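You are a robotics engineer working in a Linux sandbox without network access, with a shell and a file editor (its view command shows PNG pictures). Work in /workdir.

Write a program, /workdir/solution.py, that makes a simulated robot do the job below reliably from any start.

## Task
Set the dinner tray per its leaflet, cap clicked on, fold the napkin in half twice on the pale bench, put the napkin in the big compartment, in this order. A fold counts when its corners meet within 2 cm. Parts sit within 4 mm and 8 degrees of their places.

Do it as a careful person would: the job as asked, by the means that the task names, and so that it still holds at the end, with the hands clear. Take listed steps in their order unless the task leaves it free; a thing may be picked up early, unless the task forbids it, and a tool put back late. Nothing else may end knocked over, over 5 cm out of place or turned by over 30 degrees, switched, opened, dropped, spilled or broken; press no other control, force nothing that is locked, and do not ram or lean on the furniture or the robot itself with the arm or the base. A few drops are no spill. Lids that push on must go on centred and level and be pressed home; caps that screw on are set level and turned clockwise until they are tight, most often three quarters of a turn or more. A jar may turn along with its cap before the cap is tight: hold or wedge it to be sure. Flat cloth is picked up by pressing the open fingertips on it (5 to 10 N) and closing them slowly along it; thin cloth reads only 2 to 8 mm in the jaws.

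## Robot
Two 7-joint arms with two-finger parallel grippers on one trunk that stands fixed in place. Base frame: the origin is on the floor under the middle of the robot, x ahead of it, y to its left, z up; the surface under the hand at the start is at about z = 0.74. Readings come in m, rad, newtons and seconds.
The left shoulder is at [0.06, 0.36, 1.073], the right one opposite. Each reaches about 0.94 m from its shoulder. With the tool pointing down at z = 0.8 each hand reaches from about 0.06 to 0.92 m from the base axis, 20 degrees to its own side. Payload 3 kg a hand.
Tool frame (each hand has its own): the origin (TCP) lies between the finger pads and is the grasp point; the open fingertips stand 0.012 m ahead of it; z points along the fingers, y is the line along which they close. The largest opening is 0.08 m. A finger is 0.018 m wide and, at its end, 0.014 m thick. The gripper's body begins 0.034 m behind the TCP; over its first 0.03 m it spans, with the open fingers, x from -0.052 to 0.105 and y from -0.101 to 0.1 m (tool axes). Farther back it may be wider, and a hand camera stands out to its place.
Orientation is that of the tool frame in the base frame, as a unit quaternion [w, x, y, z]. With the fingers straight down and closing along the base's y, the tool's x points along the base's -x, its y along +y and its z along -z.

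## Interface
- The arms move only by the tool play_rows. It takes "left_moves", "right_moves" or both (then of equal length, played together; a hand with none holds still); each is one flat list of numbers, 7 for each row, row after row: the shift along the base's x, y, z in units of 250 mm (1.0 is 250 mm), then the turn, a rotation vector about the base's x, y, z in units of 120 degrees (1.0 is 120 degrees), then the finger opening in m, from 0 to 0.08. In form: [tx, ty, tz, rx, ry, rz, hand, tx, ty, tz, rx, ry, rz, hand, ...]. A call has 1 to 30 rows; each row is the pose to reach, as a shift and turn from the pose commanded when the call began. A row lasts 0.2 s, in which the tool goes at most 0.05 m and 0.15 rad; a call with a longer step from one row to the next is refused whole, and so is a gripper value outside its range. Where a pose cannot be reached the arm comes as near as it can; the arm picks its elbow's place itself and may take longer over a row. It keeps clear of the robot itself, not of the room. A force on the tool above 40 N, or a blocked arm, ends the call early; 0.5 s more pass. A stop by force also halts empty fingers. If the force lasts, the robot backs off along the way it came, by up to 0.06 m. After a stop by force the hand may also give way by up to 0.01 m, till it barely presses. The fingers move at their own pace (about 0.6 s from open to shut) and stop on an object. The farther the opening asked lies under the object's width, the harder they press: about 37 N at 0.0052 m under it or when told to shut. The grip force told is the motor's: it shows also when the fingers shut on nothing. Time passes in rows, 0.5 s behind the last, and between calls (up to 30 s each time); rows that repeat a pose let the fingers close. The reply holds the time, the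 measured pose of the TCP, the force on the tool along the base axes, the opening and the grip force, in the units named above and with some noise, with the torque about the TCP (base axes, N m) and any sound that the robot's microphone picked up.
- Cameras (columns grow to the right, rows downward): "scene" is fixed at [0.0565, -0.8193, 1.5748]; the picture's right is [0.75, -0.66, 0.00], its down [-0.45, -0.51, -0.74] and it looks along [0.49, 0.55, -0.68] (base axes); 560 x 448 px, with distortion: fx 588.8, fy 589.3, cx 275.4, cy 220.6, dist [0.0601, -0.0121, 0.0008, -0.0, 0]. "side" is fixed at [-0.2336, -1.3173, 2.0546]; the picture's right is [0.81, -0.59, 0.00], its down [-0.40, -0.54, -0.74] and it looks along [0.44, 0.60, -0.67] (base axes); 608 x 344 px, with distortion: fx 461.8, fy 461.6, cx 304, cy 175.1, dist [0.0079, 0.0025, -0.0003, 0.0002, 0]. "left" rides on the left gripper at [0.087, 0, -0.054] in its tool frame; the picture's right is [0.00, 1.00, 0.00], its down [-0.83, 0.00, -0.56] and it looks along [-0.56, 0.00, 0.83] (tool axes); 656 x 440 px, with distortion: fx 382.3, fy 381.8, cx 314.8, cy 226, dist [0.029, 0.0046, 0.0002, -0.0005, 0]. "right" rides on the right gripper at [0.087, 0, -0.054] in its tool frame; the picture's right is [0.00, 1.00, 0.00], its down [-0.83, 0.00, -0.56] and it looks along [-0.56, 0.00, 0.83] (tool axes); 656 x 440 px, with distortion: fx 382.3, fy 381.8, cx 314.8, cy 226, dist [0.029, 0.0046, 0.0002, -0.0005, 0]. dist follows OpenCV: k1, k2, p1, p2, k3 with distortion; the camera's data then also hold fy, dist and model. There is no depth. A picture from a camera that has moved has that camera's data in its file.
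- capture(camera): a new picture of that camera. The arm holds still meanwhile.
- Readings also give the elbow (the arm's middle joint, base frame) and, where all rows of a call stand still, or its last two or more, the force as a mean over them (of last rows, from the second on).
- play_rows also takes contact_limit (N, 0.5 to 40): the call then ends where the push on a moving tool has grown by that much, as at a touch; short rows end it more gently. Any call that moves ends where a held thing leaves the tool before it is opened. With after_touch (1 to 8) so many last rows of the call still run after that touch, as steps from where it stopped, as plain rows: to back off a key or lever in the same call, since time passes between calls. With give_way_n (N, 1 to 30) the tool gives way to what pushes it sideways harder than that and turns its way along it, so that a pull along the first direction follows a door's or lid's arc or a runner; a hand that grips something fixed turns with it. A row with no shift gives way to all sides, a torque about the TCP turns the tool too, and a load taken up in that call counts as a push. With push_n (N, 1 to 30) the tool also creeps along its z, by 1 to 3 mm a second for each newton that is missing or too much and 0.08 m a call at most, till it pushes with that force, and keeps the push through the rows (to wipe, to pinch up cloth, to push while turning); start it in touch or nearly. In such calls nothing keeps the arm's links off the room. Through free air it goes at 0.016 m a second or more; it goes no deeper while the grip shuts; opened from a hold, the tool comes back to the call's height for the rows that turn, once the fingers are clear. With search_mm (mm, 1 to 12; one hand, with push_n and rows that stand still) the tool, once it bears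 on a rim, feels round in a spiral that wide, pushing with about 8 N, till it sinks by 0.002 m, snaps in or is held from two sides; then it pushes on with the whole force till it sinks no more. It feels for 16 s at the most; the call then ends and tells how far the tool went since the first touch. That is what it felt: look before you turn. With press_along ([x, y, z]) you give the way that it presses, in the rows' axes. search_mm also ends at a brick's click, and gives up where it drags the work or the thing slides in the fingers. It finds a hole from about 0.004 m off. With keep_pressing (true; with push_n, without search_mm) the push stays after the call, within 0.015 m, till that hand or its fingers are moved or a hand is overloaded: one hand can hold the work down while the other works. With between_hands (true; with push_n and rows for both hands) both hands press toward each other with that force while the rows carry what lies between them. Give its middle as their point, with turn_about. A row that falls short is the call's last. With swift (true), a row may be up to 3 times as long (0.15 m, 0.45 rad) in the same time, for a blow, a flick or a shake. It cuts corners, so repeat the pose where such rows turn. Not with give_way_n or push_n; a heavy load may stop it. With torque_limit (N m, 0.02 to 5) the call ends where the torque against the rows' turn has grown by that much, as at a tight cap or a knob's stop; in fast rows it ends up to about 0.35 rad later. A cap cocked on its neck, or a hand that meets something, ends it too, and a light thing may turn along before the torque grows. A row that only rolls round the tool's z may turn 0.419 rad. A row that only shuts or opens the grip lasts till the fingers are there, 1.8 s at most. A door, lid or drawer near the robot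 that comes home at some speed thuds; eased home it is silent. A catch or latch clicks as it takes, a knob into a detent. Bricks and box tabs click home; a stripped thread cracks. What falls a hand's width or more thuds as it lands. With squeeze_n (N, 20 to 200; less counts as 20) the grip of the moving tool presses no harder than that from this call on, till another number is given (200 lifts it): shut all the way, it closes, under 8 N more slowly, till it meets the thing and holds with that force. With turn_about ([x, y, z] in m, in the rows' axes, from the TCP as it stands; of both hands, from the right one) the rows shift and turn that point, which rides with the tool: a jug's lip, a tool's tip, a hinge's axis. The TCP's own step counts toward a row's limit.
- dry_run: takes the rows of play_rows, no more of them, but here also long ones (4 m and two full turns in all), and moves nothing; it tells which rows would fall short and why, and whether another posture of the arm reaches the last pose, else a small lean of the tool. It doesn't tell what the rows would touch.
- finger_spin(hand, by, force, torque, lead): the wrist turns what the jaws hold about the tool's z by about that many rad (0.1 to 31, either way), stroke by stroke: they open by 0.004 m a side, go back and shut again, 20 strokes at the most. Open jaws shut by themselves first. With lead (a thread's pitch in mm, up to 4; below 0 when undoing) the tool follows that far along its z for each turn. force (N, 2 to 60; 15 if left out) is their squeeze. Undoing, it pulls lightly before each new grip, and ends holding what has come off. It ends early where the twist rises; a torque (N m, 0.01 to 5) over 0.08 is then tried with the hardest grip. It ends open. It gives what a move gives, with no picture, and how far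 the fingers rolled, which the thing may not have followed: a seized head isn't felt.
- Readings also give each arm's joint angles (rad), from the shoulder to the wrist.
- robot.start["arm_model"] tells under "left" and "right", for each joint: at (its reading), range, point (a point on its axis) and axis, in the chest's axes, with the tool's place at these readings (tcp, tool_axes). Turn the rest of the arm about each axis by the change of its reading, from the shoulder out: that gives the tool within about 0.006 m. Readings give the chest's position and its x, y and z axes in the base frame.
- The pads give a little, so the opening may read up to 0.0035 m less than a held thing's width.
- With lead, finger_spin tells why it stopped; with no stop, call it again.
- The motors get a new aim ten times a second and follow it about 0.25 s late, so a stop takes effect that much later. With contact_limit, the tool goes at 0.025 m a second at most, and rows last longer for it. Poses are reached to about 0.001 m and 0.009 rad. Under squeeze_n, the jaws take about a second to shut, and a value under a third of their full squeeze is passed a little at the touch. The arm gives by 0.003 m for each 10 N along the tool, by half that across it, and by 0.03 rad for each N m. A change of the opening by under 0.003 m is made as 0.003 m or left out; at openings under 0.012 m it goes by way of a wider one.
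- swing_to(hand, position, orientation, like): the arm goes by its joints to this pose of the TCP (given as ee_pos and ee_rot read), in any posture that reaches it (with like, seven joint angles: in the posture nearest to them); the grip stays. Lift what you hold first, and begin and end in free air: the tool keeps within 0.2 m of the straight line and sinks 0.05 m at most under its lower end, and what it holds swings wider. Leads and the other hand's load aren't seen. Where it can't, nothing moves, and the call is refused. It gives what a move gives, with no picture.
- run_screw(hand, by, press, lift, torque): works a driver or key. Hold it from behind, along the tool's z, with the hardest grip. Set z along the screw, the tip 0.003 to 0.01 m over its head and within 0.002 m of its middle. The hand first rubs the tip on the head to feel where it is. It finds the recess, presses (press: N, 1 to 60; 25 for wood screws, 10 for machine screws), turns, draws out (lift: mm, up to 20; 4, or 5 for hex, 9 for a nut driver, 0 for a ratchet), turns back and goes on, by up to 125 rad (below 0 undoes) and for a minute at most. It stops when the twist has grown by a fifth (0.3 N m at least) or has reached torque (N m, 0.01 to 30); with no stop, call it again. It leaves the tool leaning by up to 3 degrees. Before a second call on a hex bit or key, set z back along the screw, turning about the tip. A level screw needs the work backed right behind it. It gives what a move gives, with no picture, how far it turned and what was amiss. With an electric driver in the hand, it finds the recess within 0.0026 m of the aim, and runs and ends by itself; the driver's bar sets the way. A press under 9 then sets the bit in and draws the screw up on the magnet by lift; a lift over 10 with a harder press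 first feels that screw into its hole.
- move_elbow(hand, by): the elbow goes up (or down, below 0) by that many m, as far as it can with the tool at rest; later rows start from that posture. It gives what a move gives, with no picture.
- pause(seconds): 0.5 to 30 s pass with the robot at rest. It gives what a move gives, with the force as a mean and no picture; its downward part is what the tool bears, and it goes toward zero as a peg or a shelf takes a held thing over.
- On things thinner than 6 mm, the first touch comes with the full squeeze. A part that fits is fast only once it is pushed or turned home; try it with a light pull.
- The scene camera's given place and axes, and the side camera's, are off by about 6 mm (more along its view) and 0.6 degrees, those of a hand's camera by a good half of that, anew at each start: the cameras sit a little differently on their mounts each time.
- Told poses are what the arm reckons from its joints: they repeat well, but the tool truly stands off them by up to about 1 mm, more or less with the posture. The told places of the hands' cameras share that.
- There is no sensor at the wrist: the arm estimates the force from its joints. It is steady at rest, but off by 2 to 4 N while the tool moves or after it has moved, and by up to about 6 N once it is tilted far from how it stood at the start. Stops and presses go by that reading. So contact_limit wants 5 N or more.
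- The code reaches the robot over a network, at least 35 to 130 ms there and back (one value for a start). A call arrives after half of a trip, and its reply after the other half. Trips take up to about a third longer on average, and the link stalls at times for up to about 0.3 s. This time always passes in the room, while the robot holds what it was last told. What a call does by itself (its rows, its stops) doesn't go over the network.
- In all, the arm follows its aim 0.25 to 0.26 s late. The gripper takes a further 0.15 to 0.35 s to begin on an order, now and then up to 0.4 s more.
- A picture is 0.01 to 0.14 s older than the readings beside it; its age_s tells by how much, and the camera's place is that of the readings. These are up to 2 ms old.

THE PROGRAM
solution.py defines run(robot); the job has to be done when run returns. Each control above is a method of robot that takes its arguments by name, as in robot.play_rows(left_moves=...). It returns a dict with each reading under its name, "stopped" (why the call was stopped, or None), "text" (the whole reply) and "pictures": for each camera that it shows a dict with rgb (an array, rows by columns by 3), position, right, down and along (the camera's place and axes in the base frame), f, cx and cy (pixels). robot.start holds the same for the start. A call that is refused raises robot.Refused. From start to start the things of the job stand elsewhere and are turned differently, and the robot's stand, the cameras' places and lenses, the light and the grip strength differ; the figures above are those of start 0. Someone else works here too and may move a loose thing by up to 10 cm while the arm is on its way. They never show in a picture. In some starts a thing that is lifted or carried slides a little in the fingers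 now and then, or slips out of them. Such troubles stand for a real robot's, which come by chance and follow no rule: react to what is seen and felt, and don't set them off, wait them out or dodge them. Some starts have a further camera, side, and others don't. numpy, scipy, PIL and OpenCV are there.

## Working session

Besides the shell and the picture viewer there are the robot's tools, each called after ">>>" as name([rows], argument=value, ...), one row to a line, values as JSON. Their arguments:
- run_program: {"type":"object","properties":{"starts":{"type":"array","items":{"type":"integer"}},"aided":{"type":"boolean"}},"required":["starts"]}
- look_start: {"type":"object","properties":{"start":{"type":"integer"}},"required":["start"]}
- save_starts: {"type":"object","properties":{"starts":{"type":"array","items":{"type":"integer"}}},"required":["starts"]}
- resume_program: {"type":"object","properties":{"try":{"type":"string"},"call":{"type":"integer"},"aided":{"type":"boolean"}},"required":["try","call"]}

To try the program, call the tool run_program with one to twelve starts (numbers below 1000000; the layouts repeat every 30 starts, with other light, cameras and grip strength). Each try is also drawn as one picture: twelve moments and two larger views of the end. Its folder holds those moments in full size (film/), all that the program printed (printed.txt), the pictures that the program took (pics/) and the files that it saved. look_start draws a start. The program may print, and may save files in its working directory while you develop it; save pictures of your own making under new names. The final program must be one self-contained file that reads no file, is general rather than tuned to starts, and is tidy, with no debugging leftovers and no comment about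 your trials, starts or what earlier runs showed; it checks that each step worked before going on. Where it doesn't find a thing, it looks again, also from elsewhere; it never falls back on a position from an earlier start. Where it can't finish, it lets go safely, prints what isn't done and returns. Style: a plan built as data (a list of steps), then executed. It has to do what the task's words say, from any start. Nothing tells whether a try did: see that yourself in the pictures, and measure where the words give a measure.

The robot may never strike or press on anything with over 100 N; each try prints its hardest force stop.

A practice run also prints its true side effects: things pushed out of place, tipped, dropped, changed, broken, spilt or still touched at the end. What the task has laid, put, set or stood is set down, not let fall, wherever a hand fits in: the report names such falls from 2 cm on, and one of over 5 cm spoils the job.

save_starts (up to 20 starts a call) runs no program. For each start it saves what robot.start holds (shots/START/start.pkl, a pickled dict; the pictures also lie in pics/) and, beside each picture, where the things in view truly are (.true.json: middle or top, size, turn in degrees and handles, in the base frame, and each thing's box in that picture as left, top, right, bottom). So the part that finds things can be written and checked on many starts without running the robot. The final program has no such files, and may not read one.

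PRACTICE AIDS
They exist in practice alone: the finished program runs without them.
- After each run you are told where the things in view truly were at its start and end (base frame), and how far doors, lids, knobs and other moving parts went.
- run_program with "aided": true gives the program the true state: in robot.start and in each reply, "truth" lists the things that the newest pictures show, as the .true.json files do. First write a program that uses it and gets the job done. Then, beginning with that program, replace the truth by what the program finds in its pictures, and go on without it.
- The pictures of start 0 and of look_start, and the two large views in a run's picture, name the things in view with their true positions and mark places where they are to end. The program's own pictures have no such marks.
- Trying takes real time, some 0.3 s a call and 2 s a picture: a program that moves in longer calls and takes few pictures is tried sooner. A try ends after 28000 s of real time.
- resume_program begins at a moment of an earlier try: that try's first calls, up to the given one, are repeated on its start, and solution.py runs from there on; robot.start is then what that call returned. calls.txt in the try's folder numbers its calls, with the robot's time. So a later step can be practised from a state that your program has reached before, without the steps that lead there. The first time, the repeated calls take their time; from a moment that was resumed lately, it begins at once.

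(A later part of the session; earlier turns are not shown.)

```bash
cd /workdir && cat dev/cf.py && cat dev/pipe.py && cat dev/ce.py
```

```text
from pipe import *
def stroke(L,h,p,d,yaw=0,z=0.7395,op=0.0,pitch=0):
    A=L.A; R=down(D(yaw),D(pitch)); p=np.array(p[:2]); d=np.array(d)
    A.follow({h:[tp(at(p,0.80),R)+(op,),tp(at(p,0.755),R)]})
    why=A.follow({h:[tp(at(p,z),R),tp(at(p,z),R),tp(at(p+d,z),R),tp(at(p+d,z),R)]},speed=0.04); f=A.force(h)
    A.follow({h:[tp(at(p+d,0.80),R)]},speed=0.1); print('GRIP stroke',why,f)
def classic(L,C,far,free,zr=0.755,ahead=0.02,pitch=0,anchor=1,op=0.06,step=0.008,xc=None,lift=(0,0.05)):
    A=L.A
    d=T(A,'left')-T(A,'right'); a=math.atan2(d[1],d[0]); w=np.linalg.norm(d[:2]); m=(T(A,'left')+T(A,'right'))/2; y=m[1]
    def Q(x,z,p=0,pl=-14,pr=-14,a=D(90),g=None):
        q=duo([x,y,z],a,w,-90,90,pl,pr); r=Rotation.from_rotvec([0,-D(p),0])
        return {h:tp(v[0]+v[1].apply([0,0,TIP]),r*v[1])+(g,) for h,v in q.items()}
    x=C[free,0].mean()
    if xc:
        L.go(Q(m[0],0.77,0,0,-15,a),Q(m[0],0.82),Q(xc+0.02,0.885),speed=0.08); C=L.cap('left','dragged'); x=C[free,0].mean()
        L.go(Q(x+0.12,0.87),Q(x+0.075,0.835,pitch/2),speed=0.08)
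    else: L.go(Q(m[0],0.77,0,0,-15,a),Q(m[0]-0.04,0.81),Q(x+0.16,0.85),Q(x+0.085,0.825,pitch/2),speed=0.08)
    C=L.cap('left','mid2'); y+=C[free,1].mean()-C[far,1].mean(); x=C[free,0].mean()+ahead
    L.go(Q(x+0.015,max(zr,0.785),pitch),Q(x,zr,pitch),speed=0.06); L.cap('left','down2')
    gs=np.r_[np.arange(0.014,op,step),op,op]
    L.go(*[Q(x+anchor*g/2*math.cos(D(pitch)),zr+abs(g/2*math.sin(D(pitch))),pitch,g=g) for g in gs],speed=0.25); L.cap('left','open2')
    x+=anchor*op/2
    L.go(Q(x+lift[0],zr+lift[1],pitch),Q(x+lift[0],zr+0.1),speed=0.1); L.cap('left','up2')
    L.go({'left':tp([0.45,0.15,1.0],down(D(-90)))})
    A.move('right',*look_pose((x+0.05,y),0.28,D(0)),0.08)
    return L.cap('right','fold2')
def classic2(L,C,far,free,zr=0.775,ahead=0.036,op=0.05,xc=0.65,zw=0.751,pat=0.745,y=None):
    A=L.A
    d=T(A,'left')-T(A,'right'); a=math.atan2(d[1],d[0]); w=np.linalg.norm(d[:2]); m=(T(A,'left')+T(A,'right'))/2; y=y or m[1]
    Q=lambda x,z,g=None,pl=-14,pr=-14,a=D(90): {h:v+(g,) for h,v in duo([x,y,z],a,w,-90,90,pl,pr).items()}
    L.go(Q(m[0],0.77,None,0,-15,a),Q(m[0],0.82),Q(xc+0.015,0.895),speed=0.08); C=L.cap('left','dragged'); x=C[free,0].mean()
    L.go(Q(x+0.135,0.875),Q(x+0.085,0.835),speed=0.08)
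    C=L.cap('left','mid2'); y+=C[free,1].mean()-C[far,1].mean(); x=C[free,0].mean()
    L.go(Q(x+ahead+0.015,0.795),Q(x+ahead,zr),speed=0.06); L.cap('left','down2')
    L.go(*[Q(x+ahead,zr,op)]*4,speed=0.25); L.cap('left','open2')
    L.go(Q(x+ahead+0.02,zr+0.02),Q(x+0.06,zr+0.02,0),Q(x+0.06,zr,0),Q(x+0.06,zw),Q(x+0.012,zw),Q(x+0.012,pat),Q(x+0.012,pat),speed=0.06)
    print('GRIP',[A.force(h) for h in HANDS])
    L.go(Q(x+0.012,0.83,0.05),speed=0.1); L.cap('left','up2')
    L.go({'left':tp([0.45,0.15,1.0],down(D(-90)))})
    A.move('right',*look_pose((x+0.05,y),0.28,D(0)),0.08)
    return L.cap('right','fold2')
def transferK(L,C,mode='diag',bite=0.055,tilt=(1,2.5),op=0.06,inset=0.022,zc=0.785,zr=0.765,end=(0.625,-0.575),along=0.03):
    A=L.A; h='right'; O=L.O
    p,K=sorted(O[np.argsort(O[:,1])[:2],:2],key=lambda p:p[0]); u=unit(K-p); n=np.array([u[1],-u[0]]); a=math.atan2(u[1],u[0]); dg=unit(n+u)
    print('T K',K,np.linalg.norm(K-[0.06,-0.36]))
    if mode=='diag':
        op=bite+0.012; yaw=45; A.move(h,at(K-0.03*dg,0.84),down(a+D(yaw)),op); scoop(L,{h:(K,dg,a+D(yaw),0)},op,bite,12,tilt)
    elif mode=='edge':
        op=bite+0.012; yaw=0; A.move(h,at(K-0.03*dg,0.84),down(a),op); scoop(L,{h:(K-along*u,n,a,0)},op,bite,12,tilt)
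    else:
        yaw=-45; R=down(a+D(yaw)); g=K-inset*(n+u)
        A.follow({h:[tp(at(g,0.84),R)+(op,),tp(at(g,0.765),R)]}); A.follow({h:[tp(at(g,0.749),R)]},speed=0.06); shut(L,[h],op,11)
    L.cap(h,'held4'); g=T(A,h)[:2]; off=K-g; print('T off',off)
    e=np.array([0.576+0.08,-0.525-0.08])-off
    A.follow({h:[tp(at(g,zc),down(a+D(yaw)))]},speed=0.05); C=L.cap(h,'up4')
    path=[tp(at(p,zc),down(D(yaw+yw))) for p,yw in zip(((0.575,-0.34),(0.57,-0.48),e+(-0.055,0.035)),[-20,-40,-30])]+[tp(at(e,0.775),down(D(yaw))),tp(at(e,zr),down(D(yaw)))]
    A.follow({h:path},speed=0.08); L.cap(h,'dragged4')
    unscoop2(L,{h:{'diag':unit([1,-1]),'edge':(0,-1),'across':(0,0)}[mode]},op,zr)
    A.move(h,*look_pose((0.576,-0.525),0.3,D(90)),0.08)
    return L.cap(h,'end')
from ce import *
class P(W):
    rec=[]
    def cap(s,c,tag='',keep=True):
        C=super().cap(c,tag); r=s.robot.last
        if keep and c in HANDS: s.rec.append((tag,c,s.robot.pic['pictures'][c],s.robot.truth,{k:v for k,v in r.items() if k.startswith(('left','right'))}))
        return C
    def save(s): pickle.dump(s.rec,open('rec.pkl','wb'))
def limits(L):
    t=[t for t in L.robot.start['truth'] if 'dinner tray leaflet' in t['name']]
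    t=L.robot.thing('dinner tray leaflet') or (t[0] if t else None)
    if t is None: return 0.71
    a=D(t['yaw']); u=heading(a); n=np.array([-u[1],u[0]]); n*=np.sign(n[0]); c=np.array(t['centre'][:2])-0.0965*n
    return min(c[0]+u[0]*s for s in (-0.21,0.21))
def spreadP(L,xl,y,dx):
    A=L.A
    A.follow({'left':[look_pose([0.66+dx,0.24+dx],0.32,D(-45),D(25))+(0.08,)],'right':[([0.5,-0.15,0.95],down(D(45)),0.04)]})
    C=L.cap('left','heap')
    A.move('left',[0.55,0.55,1.05],down(D(-45)))
    c1=C[1,:2]+0.014
    L.grab({'right':(c1,down(D(45)))},0.04)
    end=c1+(0.035,-0.145)
    A.follow({'right':[(A.pos('right')+[0,0,0.012],),(at(end,0.775),),(at(end,0.76),)]},speed=0.12)
    L.unpinch(['right'],0.04)
    A.follow({'right':[([0.5,-0.15,0.95],)],'left':[look_pose([0.65+dx,0.19+dx],0.38,D(-45),D(25))+(0.08,)]})
    C=L.cap('left','drawn')
    def spot(i,j,sg):
        u=unit(C[j,:2]-C[i,:2]); n=sg*np.array([-u[1],u[0]])
        return C[i,:2]+0.014*(u+n),down(math.atan2(*(u+n)[::-1]))
    L.grab({'left':spot(0,1,1),'right':spot(1,0,-1)},0.04)
    mid=(T(A,'left')+T(A,'right'))/2; d=T(A,'left')-T(A,'right'); a0=math.atan2(d[1],d[0]); w0=np.linalg.norm(d); print('w0',w0)
    Q=lambda x,y,z,a=D(90),w=0.268,yl=-45,yr=45: duo([x+dx,y,z],a,w,yl,yr)
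    x0=min(0.63,xl-dx-0.05)
    L.go(Q(mid[0]-dx,mid[1],0.79,a0,w0),Q(mid[0]-dx,mid[1],0.91,a0),Q(0.56,0.12,1.07,(a0+D(90))/2),Q(0.5,-0.05,1.07),Q(0.5,y,1.07),Q(x0,y,1.06),speed=0.15)
    L.held()
    L.go(Q(x0,y,1.025),Q(0.50,y,0.90),Q(0.43,y,0.825,yr=0),Q(0.375,y,0.80,yr=0),Q(0.365,y,0.765,yr=0),Q(0.35,y,0.747,yr=5),speed=0.1)
    L.go(*[{h:v+(g,) for h,v in Q(0.35-g/5,y,0.747,yr=5).items()} for g in (0.014,0.022,0.03,0.04,0.04)],Q(0.345,y,0.775,yr=0),Q(0.37,y,0.81,yr=0),Q(0.42,y,0.88,yr=0),speed=0.1)
    return L.top('laid',(0.49+dx,y),0.39)
def fold1P(L,C,xm,y0,op=0.045,side=0.014,push=14,bias=0.003):
    A=L.A
    far=np.argsort(-C[:,0])[:2]; near=[3-i for i in far]
    pf=C[far,:2].mean(0); pn=C[near,:2].mean(0); e=unit(pf-pn); a=math.atan2(-e[1],-e[0])%(2*math.pi); u=np.array([-e[1],e[0]])
    pf=pf-side*e+bias*u; pn=pn+(side+0.004)*e+bias*u; m=(pf+pn)/2; w=np.linalg.norm(pf-pn); print('w1',w,pn,pf)
    Q=lambda x,y,z,a=D(180),w=w: duo([x,y,z],a,w,-90,-90)
    L.go({'left':tp([0.42,0.05,0.92],down(0))+(op,),'right':tp([0.58,-0.3,0.92],down(0))+(op,)},Q(*m,0.82,a),Q(*m,0.765,a))
    L.go(Q(*m,0.746,a),speed=0.06); shut(L,HANDS,op,push,0.008)
    w2=min(w+0.006,0.292)
    L.go(Q(*m,0.80,a),Q(m[0],m[1]+0.04,0.915,a,w2),speed=0.1)
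    h=0.16-op/2; S=lambda t,z: Q(xm,y0-t,z,w=w2)
    L.go(S(0,0.74+h+0.03),speed=0.1); L.held()
    L.go(S(0.005,0.74+h+0.005),S(h+0.015,0.765),S(h+0.03,0.75),speed=0.08)
    L.go({k:(None,None,0.025) for k in HANDS},S(h+0.03+op/2,0.755),S(h+0.03+op/2,0.85),speed=0.08)
    return L.top('fold1',(xm+0.01,y0-0.1),0.38)
def fold2P(L,C,x0,y,ahead=0.02,op=0.05,zr=0.751,ll=0,lr=-15):
    A=L.A
    far,free=scoopE2(L,C)
    d=T(A,'left')-T(A,'right'); a=math.atan2(d[1],d[0]); w=np.linalg.norm(d[:2]); m=(T(A,'left')+T(A,'right'))/2
    Q=lambda x,y,z,a=D(90),pl=-14,pr=-14: duo([x,y,z],a,w,-90,90,pl,pr)
    L.go(Q(*m[:2],0.77,a,ll,lr),Q(0.52,y,0.88),Q(0.51,y,1.05),Q(x0,y,1.05),speed=0.12)
    L.held(); L.cap('right','hang2r'); C=L.cap('left','hang2')
    L.go(Q(x0,y,1.025),Q(x0-0.05,y,0.995),Q(x0-0.19,y,0.895),Q(x0-0.135,y,0.89),Q(x0-0.105,y,0.862),speed=0.1)
    L.cap('right','before2r'); C=L.cap('left','before2'); rel(L,C,'left',far)
    off=C[far,1].mean()-T(A,'left')[1]
    goal=lambda C: C[free,:2].mean(0)+[-ahead,-off-w/2]
    t=goal(C)
    L.go(Q(t[0]-0.06,t[1],0.855),Q(t[0]-0.022,t[1],0.805),speed=0.08); L.cap('right','mid2r'); C=L.cap('left','mid2')
    t=goal(C)
    L.go(Q(t[0]-0.004,t[1],0.77),speed=0.08); L.cap('right','low2r'); C=L.cap('left','low2')
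    t=goal(C)
    L.go(Q(*t,zr),speed=0.06)
    L.cap('left','down2'); print('tips',T(A,'left'),T(A,'right'))
    unscoop2(L,{h:(1,0) for h in HANDS},op,zr,1)
    L.cap('left','open2'); L.cap('right','open2r')
    L.go({'left':tp([0.45,0.15,1.0],down(D(-90)))})
    A.move('right',*look_pose((x0-0.09,y),0.28,D(0)),0.08)
    return L.cap('right','fold2')
def transferP(L,C,dx,bite=0.06,tilt=(0.8,2.2),zc=0.785,zr=0.7555):
    A=L.A; h='right'; O=L.O; op=bite+0.012
    p,q=sorted(O[np.argsort(O[:,1])[:2],:2],key=lambda p:p[0]); u=unit(q-p); n=np.array([u[1],-u[0]]); a=math.atan2(u[1],u[0])
    e=q; n=unit(n+u); a+=D(45); print('w3',e,np.linalg.norm(e-[0.06,-0.36]),O[:,:2].tolist())
    A.move(h,at(e-0.03*n,0.84),down(a),op)
    scoop(L,{h:(e,n,a,0)},op,bite,12,tilt)
    A.follow({h:[tp(at(T(A,h),zc),down(a))]},speed=0.05); C=L.cap(h,'up4')
    d=np.array([dx,dx,0])
    path=[tp(at(p,zc)+d,down(D(yw))) for p,yw in zip(((0.585,-0.34),(0.57,-0.48),(0.565,-0.515)),[25,0,10])]+[tp(at((0.612,-0.565),0.775)+d,down(D(45))),tp(at((0.612,-0.565),zr)+d,down(D(45)))]
    A.follow({h:path},speed=0.08); L.cap(h,'dragged')
    unscoop2(L,{h:unit([1,-1])},0.05,zr)
    A.move(h,*look_pose((0.576+dx,-0.525+dx),0.3,D(90)),0.08)
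    return L.cap(h,'end')
from cw import *
def unscoop2(L,dirs,op,z,anchor=1.0,step=0.008,push=None):
    A=L.A; t={h:T(A,h)[:2] for h in dirs}; R={h:A.rot(h) for h in dirs}
    gs=np.r_[np.arange(0.014,op,step),op,op]
    S=lambda h,s,zz: tp(at(t[h]+np.array(dirs[h])*s,zz),R[h])
    A.follow({h:[S(h,anchor*g/2,z)+(g,) for g in gs]+[S(h,anchor*op/2,z+0.05)] for h in dirs},speed=0.06)
def scoopE2(L,C,bite=0.042,side=0.012,ll=0,lr=-15,tilt=(1.3,3.0)):
    A=L.A; O=L.O; op=bite+0.012
    far=np.argsort(-C[:,0])[:2]; free=[i for i in range(4) if i not in far]
    n=unit(C[far,:2].mean(0)-C[free,:2].mean(0)); u=np.array([-n[1],n[0]]); a=math.atan2(u[1],u[0])
    el=n*max(C[far,:2]@n)+u*(min(C[far,:2]@u)-side)
    k=O[np.argmax(O[:,0]-O[:,1]),:2]; er=n*(k@n)+u*(k@u+side+0.002)
    sp={'left':(el,n,a-D(180),ll),'right':(er,n,a,lr)}; print('w2',el,er)
    m=(el+er)/2-0.02*n
    L.go({h:v+(op,) for h,v in duo(at(m,0.90),a,0.3,-90,90,ll,lr).items()},duo(at(m,0.82),a,0.15,-90,90,ll,lr))
    scoop(L,sp,op,bite,12,tilt); C=L.cap('left'); rel(L,C,'left',far); L.cap('right')
    return far,free
def foldE2(L,far,free,x0=0.63,ll=0,lr=-15,y=-0.15,ahead=0.005,anchor=-1,op=0.05,zr=0.751):
    A=L.A
    d=T(A,'left')-T(A,'right'); a=math.atan2(d[1],d[0]); w=np.linalg.norm(d[:2]); m=(T(A,'left')+T(A,'right'))/2
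    Q=lambda x,y,z,a=D(90),pl=-14,pr=-14: duo([x,y,z],a,w,-90,90,pl,pr)
    L.go(Q(*m[:2],0.77,a,ll,lr),Q(0.52,y,0.88),Q(0.51,y,1.05),Q(x0,y,1.05),speed=0.12)
    L.held(); C=L.cap('scene','hang2')
    L.go(Q(x0,y,1.025),Q(x0-0.05,y,0.995),Q(x0-0.19,y,0.895),Q(x0-0.135,y,0.89),speed=0.1)
    L.cap('right'); C=L.cap('left','before2'); rel(L,C,'left',far)
    off=C[far,1].mean()-T(A,'left')[1]
    goal=lambda C: C[free,:2].mean(0)+[-ahead,-off-w/2]
    t=goal(C)
    L.go(Q(t[0]-0.06,t[1],0.855),Q(t[0]-0.022,t[1],0.805),speed=0.08); C=L.cap('left','mid2')
    t=goal(C)
    L.go(Q(t[0]-0.004,t[1],0.77),speed=0.08); C=L.cap('left','low2')
    t=goal(C)
    L.go(Q(*t,zr),speed=0.06)
    L.cap('left','down2'); L.cap('right'); print('tips',T(A,'left'),T(A,'right'))
    unscoop2(L,{h:(1,0) for h in HANDS},op,zr,anchor)
    L.cap('left')
    L.go({'left':tp([0.45,0.15,1.0],down(D(-90)))})
    A.move('right',*look_pose((x0-0.08,y),0.28,D(0)),0.08)
    return L.cap('right','fold2')
def transferE(L,C,bite=0.04,tilt=(2.5,5),along=0.07,end=(0.585,-0.575),zc=0.768):
    A=L.A; h='right'; O=L.O; op=bite+0.015
    p,q=sorted(O[np.argsort(O[:,1])[:2],:2],key=lambda p:p[0]); u=unit(q-p); n=np.array([u[1],-u[0]]); a=math.atan2(u[1],u[0])
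    e=q-along*u; print('w3',e,np.linalg.norm(e-[0.06,-0.36]))
    A.move(h,at(e,0.84),down(a),op)
    scoop(L,{h:(e,n,a,0)},op,bite,12,tilt); C=L.cap(h,'scooped4')
    A.follow({h:[tp(at(T(A,h),zc),down(a))]},speed=0.05); C=L.cap(h,'up4')
    A.follow({h:[tp(at((end[0],-0.36),zc),down(0)),tp(at(end,zc),down(0)),tp(at(end,0.7555),down(0))]},speed=0.08); L.cap(h,'dragged'); L.cap('scene')
    unscoop2(L,{h:(0,-1)},bite+0.005,0.7555)
    A.move(h,*look_pose((0.576,-0.525),0.3,D(90)),0.08)
    return L.cap(h,'end')
def gaps(L,tag,cam='right'): return L.cap(cam,tag)
def transferF(L,C,bite=0.05,tilt=(0,0),along=0.075,end=(0.58,-0.575),zc=0.785,diag=False,push=12,hold=False,zr=0.7555,slack=0.012):
    A=L.A; h='right'; O=L.O; op=min(0.08,bite+slack)
    p,q=sorted(O[np.argsort(O[:,1])[:2],:2],key=lambda p:p[0]); u=unit(q-p); n=np.array([u[1],-u[0]]); a=math.atan2(u[1],u[0])
    e=q-along*u
    if diag: e=q; n=unit(n+u); a+=D(45)
    print('w3',e,np.linalg.norm(e-[0.06,-0.36]),O[:,:2].tolist())
    A.move(h,at(e,0.84),down(a),op)
    scoop(L,{h:(e,n,a,0)},op,bite,push,tilt); C=L.cap(h,'scooped4'); L.cap('scene')
    A.follow({h:[tp(at(T(A,h),zc),down(a))]},speed=0.05); C=L.cap(h,'up4')
    if diag:
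        path=[tp(at(p,zc),down(D(yw))) for p,yw in zip(((0.59,-0.34),(0.57,-0.48),(0.565,-0.51)),[25,0,10])]+[tp(at((0.615,-0.56),0.775),down(D(45))),tp(at((0.615,-0.56),zr),down(D(45)))]; n=unit([1,-1])
    else:
        path=[tp(at((end[0],-0.30),zc),down(0)),tp(at((end[0],-0.46),zc),down(0)),tp(at(end,0.77),down(0)),tp(at(end,zr),down(0))]; n=(0,-1)
    A.follow({h:path},speed=0.08); L.cap(h,'dragged')
    unscoop2(L,{h:n},min(bite+0.005,0.05),zr)
    A.move(h,*look_pose((0.576,-0.525),0.3,D(90)),0.08)
    return L.cap(h,'end')
```

```bash
cd /workdir && cat dev/cl.py dev/kin.py && sed -n 1,110p dev/cw.py && grep -n "^def \|^class " dev/cw.py
```

```text
from dbg import *
class Lab:
    def __init__(s,robot):
        quiet(); s.robot=Spy(robot); s.A=Arms(s.robot)
        for h in HANDS:
            if s.A.grip[h]<0.011: s.A.grip[h]=0
    def cap(s,c,tag=''):
        s.robot.capture(camera=c); t=s.robot.thing('napkin')
        if t: s.C=np.array(t['own_corners']); s.O=np.array(t['corners'])
        C=s.C; d=lambda i,j: round(1000*np.linalg.norm(C[i]-C[j]))
        print('NAP',tag,t and (t['own_corners'],t['top_z'],t['lies_open']),'d03',d(0,3),'d12',d(1,2),'d01',d(0,1),'d02',d(0,2),'d13',d(1,3),'d23',d(2,3)); return C
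    def go(s,*seq,**k):
        why=s.A.follow({h:[q[h] for q in seq] for h in seq[0]},**k)
        if why: print('WHY',why)
        return why
    def pinch(s,spots,op=0.04,push=7,step=0.004):
        A=s.A
        A.follow({h:[(at(xy,0.84),R,op),(at(xy,0.772),)] for h,(xy,R) in spots.items()})
        for h,(xy,R) in spots.items(): A.move(h,at(xy,0.745),speed=0.025,contact_limit=6)
        A.follow({h:[(None,None,g) for g in np.r_[op,np.arange(op,0.0119,-step),0,0]] for h in spots},push_n=push)
        print('GRIP',[(A.opening(h),A.state[h+'_grasp_force']) for h in spots])
    def release(s,hands,op=0.04,push=4,step=0.006):
        A=s.A
        for h in hands: A.move(h,at(A.pos(h),0.745),speed=0.025,contact_limit=5)
        A.follow({h:[(None,None,g) for g in np.r_[0,np.arange(0.014,op,step),op,op]] for h in hands},push_n=push)
        A.follow({h:[(A.pos(h)+[0,0,0.02],),(A.pos(h)+[0,0,0.12],)] for h in hands},speed=0.1)
    def top(s,tag,xy=(0.5,-0.215),ht=0.36):
        if s.A.pos('left')[1]<0.1: s.A.move('left',[0.45,0.3,1.05],down(0))
        s.A.move('right',*look_pose(xy,ht),0.08); return s.cap('right',tag)
def tp(p,R): return (np.asarray(p,float)-R.apply([0,0,TIP]),R)
def pair(m,a,w,pl,pr):
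    e=at(heading(a),0)*w/2; m=np.array(m,float)
    return {'left':tp(m+e,down(a-D(180),D(pl))),'right':tp(m-e,down(a,D(pr)))}
def tip(A,h): return A.pos(h)+A.rot(h).apply([0,0,TIP])
def pinch2(L,spots,op,push=7):
    A=L.A
    A.follow({h:[tp(at(xy,0.80),R)+(op,),tp(at(xy,0.762),R)] for h,(xy,R) in spots.items()})
    for h,(xy,R) in spots.items(): A.move(h,*tp(at(xy,0.735),R),speed=0.025,contact_limit=6)
    A.follow({h:[(None,None,op)]*2+[(None,None,0)]*2 for h in spots},push_n=push,press_along=[0,0,-1])
    print('GRIP',[(A.opening(h),A.state[h+'_grasp_force'],tip(A,h).round(4)) for h in spots])
def letgo(L,hands,op):
    A=L.A
    A.follow({h:[(None,None,op),(A.pos(h)+[0,0,0.02],),(A.pos(h)+[0,0,0.12],)] for h in hands},speed=0.1)
import numpy as np,pickle
from scipy.spatial.transform import Rotation as Ro
S=pickle.load(open('/workdir/shots/0/start.pkl','rb'))
def fk(h,q,M=None):
    m=(M or S['arm_model'])[h]; P=np.array(m['point']); Ax=np.array(m['axis']); tcp=np.array(m['tcp']); R=np.array(m['tool_axes']).T
    P=P.copy(); Ax=Ax.copy()
    for i in range(7):
        r=Ro.from_rotvec(Ax[i]/np.linalg.norm(Ax[i])*(q[i]-m['at'][i])).as_matrix()
        P[i+1:]=(P[i+1:]-P[i])@r.T+P[i]; Ax[i+1:]=Ax[i+1:]@r.T; tcp=r@(tcp-P[i])+P[i]; R=r@R
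    J=np.vstack([np.cross(Ax,tcp-P).T,Ax.T])
    return tcp+[0,0,1.073],R,J,P+[0,0,1.073]
if __name__=='__main__':
    np.set_printoptions(precision=2,suppress=True,linewidth=200)
    for h,q in [('right',[-0.581, 0.553, 0.583, 2.56, -0.614, 0.145, -1.028]),('right',[-0.38, 0.567, 0.546, 2.513, -0.607, 0.134, -0.876]),('right',[-0.14, 0.511, 0.457, 2.608, -0.607, 0.019, -0.705]),('right',[-0.562, 0.719, 0.623, 2.229, -0.569, 0.358, -1.098]),('right',[-0.892, 0.712, 0.791, 2.58, -0.452, 0.127, -1.328]),('right',[-1.121, 0.972, 1.009, 2.456, -1.389, 0.586, -0.55]),('left',[0.862, 1.065, 0.157, 1.246, -0.18, 0.836, -0.513]),('right',[0.035, 0.417, 0.234, 2.552, 0.7, 0.171, -2.014]),('right',[0.314, 0.508, -0.082, 2.347, 0.131, 0.293, -1.45])]:
        p,R,J,P=fk(h,q); E=np.linalg.pinv(J.T)
        print(p,'sv',np.linalg.svd(J)[1][-2:],'Fz per Nm',E[2],'|F|',np.linalg.norm(E[:3],axis=1))
from cl import *
class Abort(Exception): pass
def T(A,h): return tip(A,h)
DN=[0,0,-1]
class W(Lab):
    def go(s,*seq,**k):
        why=super().go(*seq,**k)
        if why: raise Abort(why)
    def grab(s,spots,op,push=11,need=0.0016,tries=2,top=0.7415):
        A=s.A
        A.follow({h:[tp(at(xy,0.80),R)+(op,),tp(at(xy,0.765),R)] for h,(xy,R) in spots.items()})
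        todo=dict(spots)
        for k in range(tries):
            A.follow({h:[tp(at(xy,top+0.004),R)] for h,(xy,R) in todo.items()},speed=0.06)
            A.follow({h:[(None,None,op)]*5 for h in todo},push_n=push,press_along=DN)
            f0=[A.force(h)[2] for h in todo]
            why=A.follow({h:[(None,None,0)]*2 for h in todo},push_n=push,press_along=DN)
            f1=[A.force(h)[2] for h in todo]
            A.follow({h:[(A.pos(h)+[0,0,0.010],)] for h in todo},speed=0.06)
            print('GRIP',why,f0,f1,[(h,A.opening(h),A.state[h+'_grasp_force']) for h in todo])
            todo={h:v for h,v in todo.items() if not need<=A.opening(h)<0.012}
            if not todo: return
            if k<tries-1: A.follow({h:[(None,None,op),tp(at(xy,0.765),R)] for h,(xy,R) in todo.items()})
        raise Abort('pinch')
    def unpinch(s,hands,op,push=5):
        A=s.A
        A.follow({h:[(None,)]*4 for h in hands},push_n=push,press_along=DN)
        A.follow({h:[(None,None,g) for g in np.r_[np.arange(0.014,op,0.007),op,op]] for h in hands},push_n=push,press_along=DN)
        A.follow({h:[(A.pos(h)+[0,0,0.02],),(A.pos(h)+[0,0,0.12],)] for h in hands},speed=0.1)
    def held(s): print('T held',[(s.A.opening(h),s.A.state[h+'_grasp_force']) for h in HANDS])
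def duo(m,a,w,yl,yr,pl=0,pr=0):
    """hands on a line at angle a (right->left); yaws given for a=90deg"""
    e=at(heading(a),0)*w/2; m=np.array(m,float)
    return {'left':tp(m+e,down(a-D(90)+D(yl),D(pl))),'right':tp(m-e,down(a-D(90)+D(yr),D(pr)))}
def tray(L,only=None):
    A=L.A; robot=L.robot; h='right'; vb=robot.verbose; robot.verbose=False
    A.follow({'left':[([0.45,0.45,1.08],down(0))],h:[look_pose([0.48,0.05],0.30,D(40),D(20))]})
    T0=np.array([0.521,-0.525])+(0.05 if start_no()%30==20 else 0)
    Wl={'cup':T0+[-0.093,0.075],'dish':T0+[-0.093,0],'flask':T0+[-0.093,-0.075]}
    jobs=[('tea cup',0.055,0.08,90,Wl['cup'],0.745,90),('dipping dish',0.0265,0.08,50,Wl['dish'],0.745,90),('tea cup lid',0.030,0.04,30,Wl['cup'],0.811,0),
      ('vinegar flask',0.043,0.07,45,Wl['flask'],0.745,90),('flask cap',0.015,0.06,45,Wl['flask'],0.803,90)]
    for name,gz,op,yaw,goal,gfoot,yaw2 in jobs[:4]:
        A.move(h,*look_pose([0.48,0.05],0.30,D(40),D(20)),op); robot.capture(camera=h); t=robot.thing(name)
        p=at(t['centre'],t['foot_top_z'][0]+gz)
        A.move(h,p+[0,0,0.09],down(D(yaw)),op); A.move(h,p,speed=0.1)
        A.follow({h:[(None,None,0)]*2},squeeze_n=40)
        q=at(goal,gfoot+gz); z=0.865+gz
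        A.follow({h:[(at(p,z),),(at(q,z),down(D(yaw2))),(q+[0,0,0.02],)]})
        A.move(h,q-[0,0,0.005],speed=0.025,contact_limit=6)
        A.follow({h:[(None,None,min(op,A.opening(h)+0.015)),(A.pos(h)+[0,0,0.1],)]},squeeze_n=200)
    robot.verbose=vb; print('T tray done at call',robot.n)
def spread(L,x0=0.63,y=-0.215):
    A=L.A
    A.follow({'left':[([0.55,0.5,1.05],down(D(-45)))],'right':[([0.5,0.0,1.0],down(D(45)),0.04)]})
    C=L.cap('left','heap')
    c1=C[1,:2]+0.014
    L.grab({'right':(c1,down(D(45)))},0.04)
    end=c1+(0.035,-0.145)
    A.follow({'right':[(A.pos('right')+[0,0,0.012],),(at(end,0.775),),(at(end,0.76),)]},speed=0.12)
    L.unpinch(['right'],0.04)
    A.follow({'right':[([0.5,-0.15,0.95],)],'left':[look_pose([0.66,0.22],0.36,D(-45),D(25))+(0.08,)]})
    C=L.cap('left','drawn')
    def spot(i,j,sg):
        u=unit(C[j,:2]-C[i,:2]); n=sg*np.array([-u[1],u[0]])
        return C[i,:2]+0.014*(u+n),down(math.atan2(*(u+n)[::-1]))
    L.grab({'left':spot(0,1,1),'right':spot(1,0,-1)},0.04)
    mid=(T(A,'left')+T(A,'right'))/2; d=T(A,'left')-T(A,'right'); a0=math.atan2(d[1],d[0]); w0=np.linalg.norm(d); print('w0',w0)
    P=lambda x,y,z,a=D(90),w=0.266,yl=-45,yr=45: duo([x,y,z],a,w,yl,yr)
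    L.go(P(*mid[:2],0.79,a0,w0),P(*mid[:2],0.91,a0),P(0.56,0.12,1.07,(a0+D(90))/2),P(0.5,-0.05,1.07),P(0.5,y,1.07),P(x0,y,1.06),speed=0.15)
    L.held(); L.cap('scene','hangA')
    L.go(P(x0,y,1.025),P(0.40,y,0.82,yr=0),P(0.355,y,0.79,yr=0),speed=0.1)
    letgo(L,HANDS,0.04)
    return L.top('laid',(0.5,y),0.38)
def fold1(L,C,op=0.04,bite=0.03,side=0.012,w=None,x0=0.575,y=-0.215):
    A=L.A
    far=np.argsort(-C[:,0])[:2]; l,r=sorted(far,key=lambda i:-C[i,1]); fl,fr=3-l,3-r
    u=unit(C[l,:2]-C[r,:2]); n=-np.array([u[1],-u[0]]); a0=math.atan2(u[1],u[0]); R=down(a0-D(180))
    sp={'left':(C[l,:2]-side*u+(bite-op/2)*n,R),'right':(C[r,:2]+side*u+(bite-op/2)*n,R)}
    A.follow({h:[tp(at(p,0.92),R)+(op,)] for h,(p,R) in sp.items()})
    L.grab(sp,op)
    mid=(T(A,'left')+T(A,'right'))/2; w0=np.linalg.norm(T(A,'left')-T(A,'right')); print('w0',w0)
    w=w or 0.318-2*side
    P=lambda x,y,z,a=D(90),w=w: duo([x,y,z],a,w,-90,-90)
    L.go(P(*mid[:2],0.77,a0,w0),P(0.50,y,0.88),P(0.50,y,1.07),P(x0,y,1.07),speed=0.15)
    L.held(); L.cap('scene','hang1')
    L.go(P(x0,y,1.035),P(x0-0.19,y,0.86),speed=0.1)
    L.go(P(x0-0.16,y,0.88),P(x0-0.09,y,0.815),speed=0.1)
    L.cap('left'); C=L.cap('right','before1')
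    u=unit(C[fl,:2]-C[fr,:2]); n=-np.array([u[1],-u[0]]); a=math.atan2(u[1],u[0]); m=(C[fl,:2]+C[fr,:2])/2+0.002*n
    L.go(P(*m,0.75,a),speed=0.08)
    L.cap('right','down1'); print('tips',T(A,'left'),T(A,'right'))
    letgo(L,HANDS,op)
    return L.top('fold1',(0.47,y))
def fold2(L,C,op=0.055,bite=0.045,side=0.012,x0=0.41,y=-0.19):
    A=L.A; O=L.O
    l=np.argsort(-C[:,1])[:2]; free=[i for i in range(4) if i not in l]
    far=C[l,:2].mean(0); near=O[np.argmax(-O[:,0]+O[:,1]),:2]
    e=unit(far-near); n=np.array([e[1],-e[0]]); a=math.atan2(e[1],e[0]); ic=bite-op/2
    pn=near+side*e+ic*n; pf=far-side*e+ic*n; w=np.linalg.norm(pf-pn); m=(pn+pf)/2; print('w2',w,near,far)
    Q=lambda x,y,z,a=D(90),w=w,p=-15: duo([x,y,z],a,w,-90,90,p,p)
    L.go(Q(0.52,-0.08,0.95,D(90),0.4),Q(0.52,m[1],0.88,(a+D(90))/2,0.24),Q(m[0],m[1],0.82,a,0.16))
    sp={'left':(pf,down(a-D(180),D(-15))),'right':(pn,down(a,D(-15)))}
    L.grab(sp,op,need=0.0027,top=0.744,tries=1)
    L.cap('left','pinched2')
    L.go(Q(*m,0.80,a),speed=0.1); L.cap('left','lifted2'); L.cap('right'); L.held()
    L.go(Q(m[0],m[1]-0.02,0.90,a,p=-22),Q(m[0],m[1]-0.04,1.06,a+D(20),p=-22),Q(m[0],m[1]-0.07,1.06,D(60),p=-22),Q(x0,y,1.06),speed=0.12)
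    L.held(); L.cap('scene','hang2')
    L.go(Q(x0,y,1.02),Q(x0+0.18,y,0.855),speed=0.1)
    L.go(Q(x0+0.15,y,0.87),Q(x0+0.09,y,0.815),speed=0.1)
    L.cap('left'); C=L.cap('right','before2')
2:class Abort(Exception): pass
3:def T(A,h): return tip(A,h)
5:class W(Lab):
31:def duo(m,a,w,yl,yr,pl=0,pr=0):
35:def tray(L,only=None):
52:def spread(L,x0=0.63,y=-0.215):
74:def fold1(L,C,op=0.04,bite=0.03,side=0.012,w=None,x0=0.575,y=-0.215):
94:def fold2(L,C,op=0.055,bite=0.045,side=0.012,x0=0.41,y=-0.19):
117:def variant():
121:def mid2(L,C,op=0.07,side=0.012,push=12,x0=0.40,y=-0.2,stagger=False):
141:def lay(L,Q,p0,d,half,op,tag,drag=0.03):
148:def foldY(L,C,op=0.05,side=0.014,push=12):
159:def foldS(L,C,op=0.07,side=0.013,push=12):
173:def shut(L,hands,op,push,step=0.004):
178:def foldS2(L,C,op=0.07,side=0.013,push=12,stagger=None,step=0.004,lean=-12):
198:def strip_spots(L,C,side=0.013,along=0.0):
206:def pshut(L,poses,op,depth,step=0.004,floor=0.7435,reverse=False):
213:def lay2(L,Q,p0,d,half,op,tag,drag=0.03,release=True):
219:def foldC1(L,C,op=0.05,side=0.014,push=12,x0=0.385):
232:def foldC2(L,C,op=0.07,side=0.013,push=12,step=0.004,lean=-12,y0=-0.10,dx=0.0,release=True):
249:def pinchC2(L,C,op=0.07,side=0.013,push=12,step=0.004,lean=-12):
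260:def layC2(L,op=0.07,lean=-12,x0=0.44,y=-0.225):
265:def pinchV(L,C,op=0.07,sl=0.016,sr=0.013,push=12,step=0.004,lean=-12,leanl=None,stagger=None,lead=0,opl=None):
284:def release2(L):
288:def tilted(yaw,n,tilt,lean=0):
290:def scoop(L,spots,op=0.04,bite=0.028,push=10,anchor=1.0,step=0.004):
299:def rel(L,C,h,idx): print('T rel',[((C[i]-T(L.A,h))*1000).round().astype(int).tolist() for i in idx],L.A.opening(h))
300:def wipe(L,dirs,bite,gap=0.016,z=0.7465):
305:def unscoop(L,dirs,op,z=0.7455,stroke=0.0,step=0.008):
310:def foldD1(L,C,op=0.045,side=0.014,push=14,xm=0.46,y0=-0.265):
322:def foldD2(L,C,bite=0.042,side=0.012,x0=0.60,ll=-15,lr=0,y=-0.19,ahead=0.030):
348:def transfer(L,C,bite=0.05,tilt=2.2,path=((0.59,-0.34),(0.575,-0.50),(0.58,-0.54),(0.635,-0.585))):
361:def scoop(L,spots,op=0.054,bite=0.042,push=12,tilt=(1.3,3.0),step=0.004):
371:def foldD2(L,C,bite=0.042,side=0.012,x0=0.60,ll=-15,lr=0,y=-0.19,ahead=0.030,tilt=(1.3,3.0),back=0.135):
398:def transfer(L,C,bite=0.045,tilt=(2.2,5),path=((0.59,-0.34),(0.57,-0.48),(0.565,-0.51),(0.615,-0.56))):
```

```bash
cd /workdir && cat runs/010_start7/solution.py && cat tools/rec.py tools/gaps.py tools/montage.py tools/pics.sh tools/log.sh tools/sum.sh && cat solution.py && ls runs | tail -20
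```

```text
import sys; sys.path.insert(0,'/workdir/dev')
from dbg import *
def run(robot):
    quiet(); robot=Spy(robot); A=Arms(robot); h='right'
    rec=[]
    def cap(tag,c=h):
        r=robot.capture(camera=c); rec.append((tag,c,r['pictures'][c],r['truth'],{k:v for k,v in r.items() if k not in('pictures','truth')}))
        pickle.dump(rec,open('rec.pkl','wb')); return r
    def where(n): return np.array(robot.thing(n)['centre'])
    off=np.array(robot.thing('big compartment')['top'])-[0.576,-0.525,0.745]
    T=np.array([0.521,-0.525])+off[:2]
    A.move('left',[0.45,0.45,1.08],down(0))
    A.move(h,*look_pose([0.55,-0.45],0.45)); cap('survey_tray')
    for yaw,pit,ht in [(0,25,0.30),(90,15,0.26),(-70,15,0.26)]:
        if yaw<0: A.move(h,A.pos(h),down(D(10),D(15)))
        A.move(h,*look_pose(T+[-0.03,0],ht,D(yaw),D(pit))); cap('tray')
    A.move(h,*look_pose([0.55,-0.15],0.45)); cap('survey_mid')
    A.move(h,*look_pose([0.48,0.05],0.36,D(40),D(20))); cap('survey_parts')
    W={'cup':T+[-0.093,0.075],'dish':T+[-0.093,0],'flask':T+[-0.093,-0.075]}
    jobs=[('tea cup',0.055,0.08,90,W['cup'],0.745,90),('dipping dish',0.0265,0.08,-45,W['dish'],0.745,90),('tea cup lid',0.030,0.04,30,W['cup'],0.811,0),
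      ('vinegar flask',0.043,0.07,45,W['flask'],0.745,90),('flask cap',0.015,0.06,45,W['flask'],0.803,90),('walnut chopstick',0.0145,0.02,90,T+[-0.142,0],0.7545,90),('walnut chopstick',0.0145,0.02,90,T+[-0.154,0],0.7545,90)]
    for name,gz,op,yaw,goal,gfoot,yaw2 in jobs:
      for attempt in range(2):
        print('JOB',name)
        def find():
            c=[t for t in robot.truth if t['name']==name and t['centre'][1]>T[1]+0.13]
            return min(c,key=lambda t:-t['centre'][0]) if c else None
        A.move(h,*look_pose([0.48,0.05],0.30,D(40),D(20)),op); cap('parts')
        t=find()
        if t is None: print('gone'); break
        if 'chop' in name: yaw=t['yaw']+180
        if 'dish' in name: yaw=50
        p=at(t['centre'],t['foot_top_z'][0]+gz)
        A.move(h,p+[0,0,0.07],down(D(yaw)),op); cap('hover '+name)
        t2=find()
        if t2 and np.linalg.norm(np.array(t2['centre'])-t['centre'])>0.003:
            print('MOVED',t,t2); t=t2; p=at(t['centre'],t['foot_top_z'][0]+gz)
            if 'chop' in name: yaw=t['yaw']+180
            A.move(h,p+[0,0,0.07],down(D(yaw)),op)
        A.move(h,p,speed=0.1); cap('around '+name); print(find())
        A.follow({h:[(None,None,0)]*2},squeeze_n=40)
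        q=at(goal,gfoot+gz)
        z=max(0.835+gz,q[2]+0.02)
        why=A.follow({h:[(at(p,z),),(at(q,z),down(D(yaw2)))]})
        cap('held '+name); print([t for t in robot.truth if t['name']==name])
        if why: print('WHY',why); A.move(h,A.pos(h)+[0,0,0.03],None,op); continue
        A.move(h,q+[0,0,0.02],speed=0.1); A.move(h,q+[0,0,0.018])
        cap('preplace '+name)
        if 'cap' in name:
            A.move(h,q-[0,0,0.02],speed=0.025,contact_limit=6)
            A.follow({h:[(None,)]*8},push_n=25)
        elif 'chop' in name and goal[0]<T[0]-0.15:
            A.move(h,q+[0,0,0.0045],speed=0.025,contact_limit=6)
        else: A.move(h,q-[0,0,0.005],speed=0.025,contact_limit=6)
        A.move(h,None,None,min(op,A.opening(h)+0.015))
        A.shift(h,[0,0,0.07]); cap('placed '+name); print([t for t in robot.truth if t['name']==name])
        break
    A.move(h,*look_pose(T+[-0.05,0],0.3,0,D(30)),0.08); cap('end')
import sys,pickle,glob,cv2,numpy as np,re
sys.path.insert(0,'/workdir/tools'); sys.path.insert(0,'/workdir/dev'); from montage import montage
# rec.py cols scale tagregex runs...
cols,scale,rx=int(sys.argv[1]),float(sys.argv[2]),sys.argv[3]
ims=[];labs=[]
for r in sys.argv[4:]:
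    try: rec=pickle.load(open(f'/workdir/runs/{r}/rec.pkl','rb'))
    except Exception as e: print(r,e); continue
    for x in rec:
        if re.fullmatch(rx,x[0]):
            im=np.asarray(x[2]['rgb'])[...,::-1].astype(float); ims.append(np.clip(im*235/np.percentile(im,99),0,255).astype(np.uint8)); labs.append(r.replace('start','s')+' '+x[0])
montage(ims,'/workdir/view/out.png',cols,scale,labs)
import sys,re,ast,numpy as np
for r in sys.argv[2:]:
    print('==',r)
    for l in open(f'/workdir/runs/{r}/log.txt'):
        m=re.match(r'NAP (\S*) \((\[\[.*?\]\]), ([\d.]+), (\S+)\)',l)
        if m and re.fullmatch(sys.argv[1],m[1]):
            C=np.array(ast.literal_eval(m[2]))*1000; v=lambda a:str(np.round(a).astype(int).tolist()).replace(' ','')
            mx=max(np.linalg.norm(C[i]-C[j]) for i in range(4) for j in range(4))
            print(f'{m[1]:8s} c0',v(C[0]),'c1-c0',v(C[1]-C[0]),'c3-c0',v(C[3]-C[0]),'c2-c3',v(C[2]-C[3]),'max',round(mx),'top',m[3],m[4])
        elif l.startswith(('WHY','T ','GRIP','Trace')) and len(sys.argv[1])>0 and sys.argv[1][-1]=='|': print('   ',re.sub(r'np.float64|array|[()]','',l.strip())[:170])
import sys,cv2,numpy as np
def montage(files,out,cols=3,scale=1.0,labels=None):
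    ims=[]
    for i,f in enumerate(files):
        im=cv2.imread(f) if isinstance(f,str) else f
        if im is None: continue
        if scale!=1: im=cv2.resize(im,None,fx=scale,fy=scale,interpolation=cv2.INTER_AREA if scale<1 else cv2.INTER_CUBIC)
        im=im.copy()
        lab=labels[i] if labels else (f if isinstance(f,str) else str(i))
        cv2.putText(im,lab[-40:],(4,14),0,0.45,(0,0,0),3);cv2.putText(im,lab[-40:],(4,14),0,0.45,(0,255,255),1)
        ims.append(im)
    h=max(i.shape[0] for i in ims);w=max(i.shape[1] for i in ims)
    rows=(len(ims)+cols-1)//cols
    M=np.zeros((rows*h,cols*w,3),np.uint8)
    for k,im in enumerate(ims):
        r,c=divmod(k,cols);M[r*h:r*h+im.shape[0],c*w:c*w+im.shape[1]]=im
    cv2.imwrite(out,M)
if __name__=='__main__':
    montage(sys.argv[4:],sys.argv[1],int(sys.argv[2]),float(sys.argv[3]))
#!/bin/bash
# pics.sh out cols scale filter dirs...
o=$1;c=$2;s=$3;f=$4;shift 4
python3 /workdir/tools/montage.py /workdir/view/$o.png $c $s $(for d in "$@"; do ls /workdir/runs/$d/pics/*.png | grep -v /000_ | grep -E "$f"; done)
#!/bin/bash
sed 's/stops so far.*//; s/ rt=[0-9.]*//; s/play_rows //; s/{} //' /workdir/runs/$1/log.txt | grep -v " capture " | cut -c1-${2:-260}
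#!/bin/bash
for d in $(ls /workdir/runs | grep ^$1); do echo == $d; grep -E "^NAP (laid|fold1|low2 |fold2|end)|^WHY|^T (xl|held|rel)|Trace|Error" /workdir/runs/$d/log.txt /workdir/runs/$d/printed.txt -h | sed 's/NAP \([a-z0-9]*\) (\[\[.*\]\], /\1 (/; s/np.float64//g' | cut -c1-150; done
import sys; sys.path.insert(0,'/workdir/dev')
from cf import *
def run(robot):
    L=P(robot); A=L.A; v=variant()
    try:
        C=L.cap('right','fold1')
        far,free=scoopE2(L,C); print('T scooped at',L.robot.n)
        C=classic2(L,C,far,free); print('T fold2 at',L.robot.n)
        transferK(L,C,['diag','edge','across'][v%3])
    except Abort as e: print('WHY abort',e)
    finally: L.save()
057_start9
058_start0
058_start1
058_start10
058_start12
058_start2
058_start20
058_start3
058_start7
058_start8
059_start7
060_start3
061_start1
062_start0
063_start8
064_start8
065_start8
066_start8
067_start0
068_start7
```

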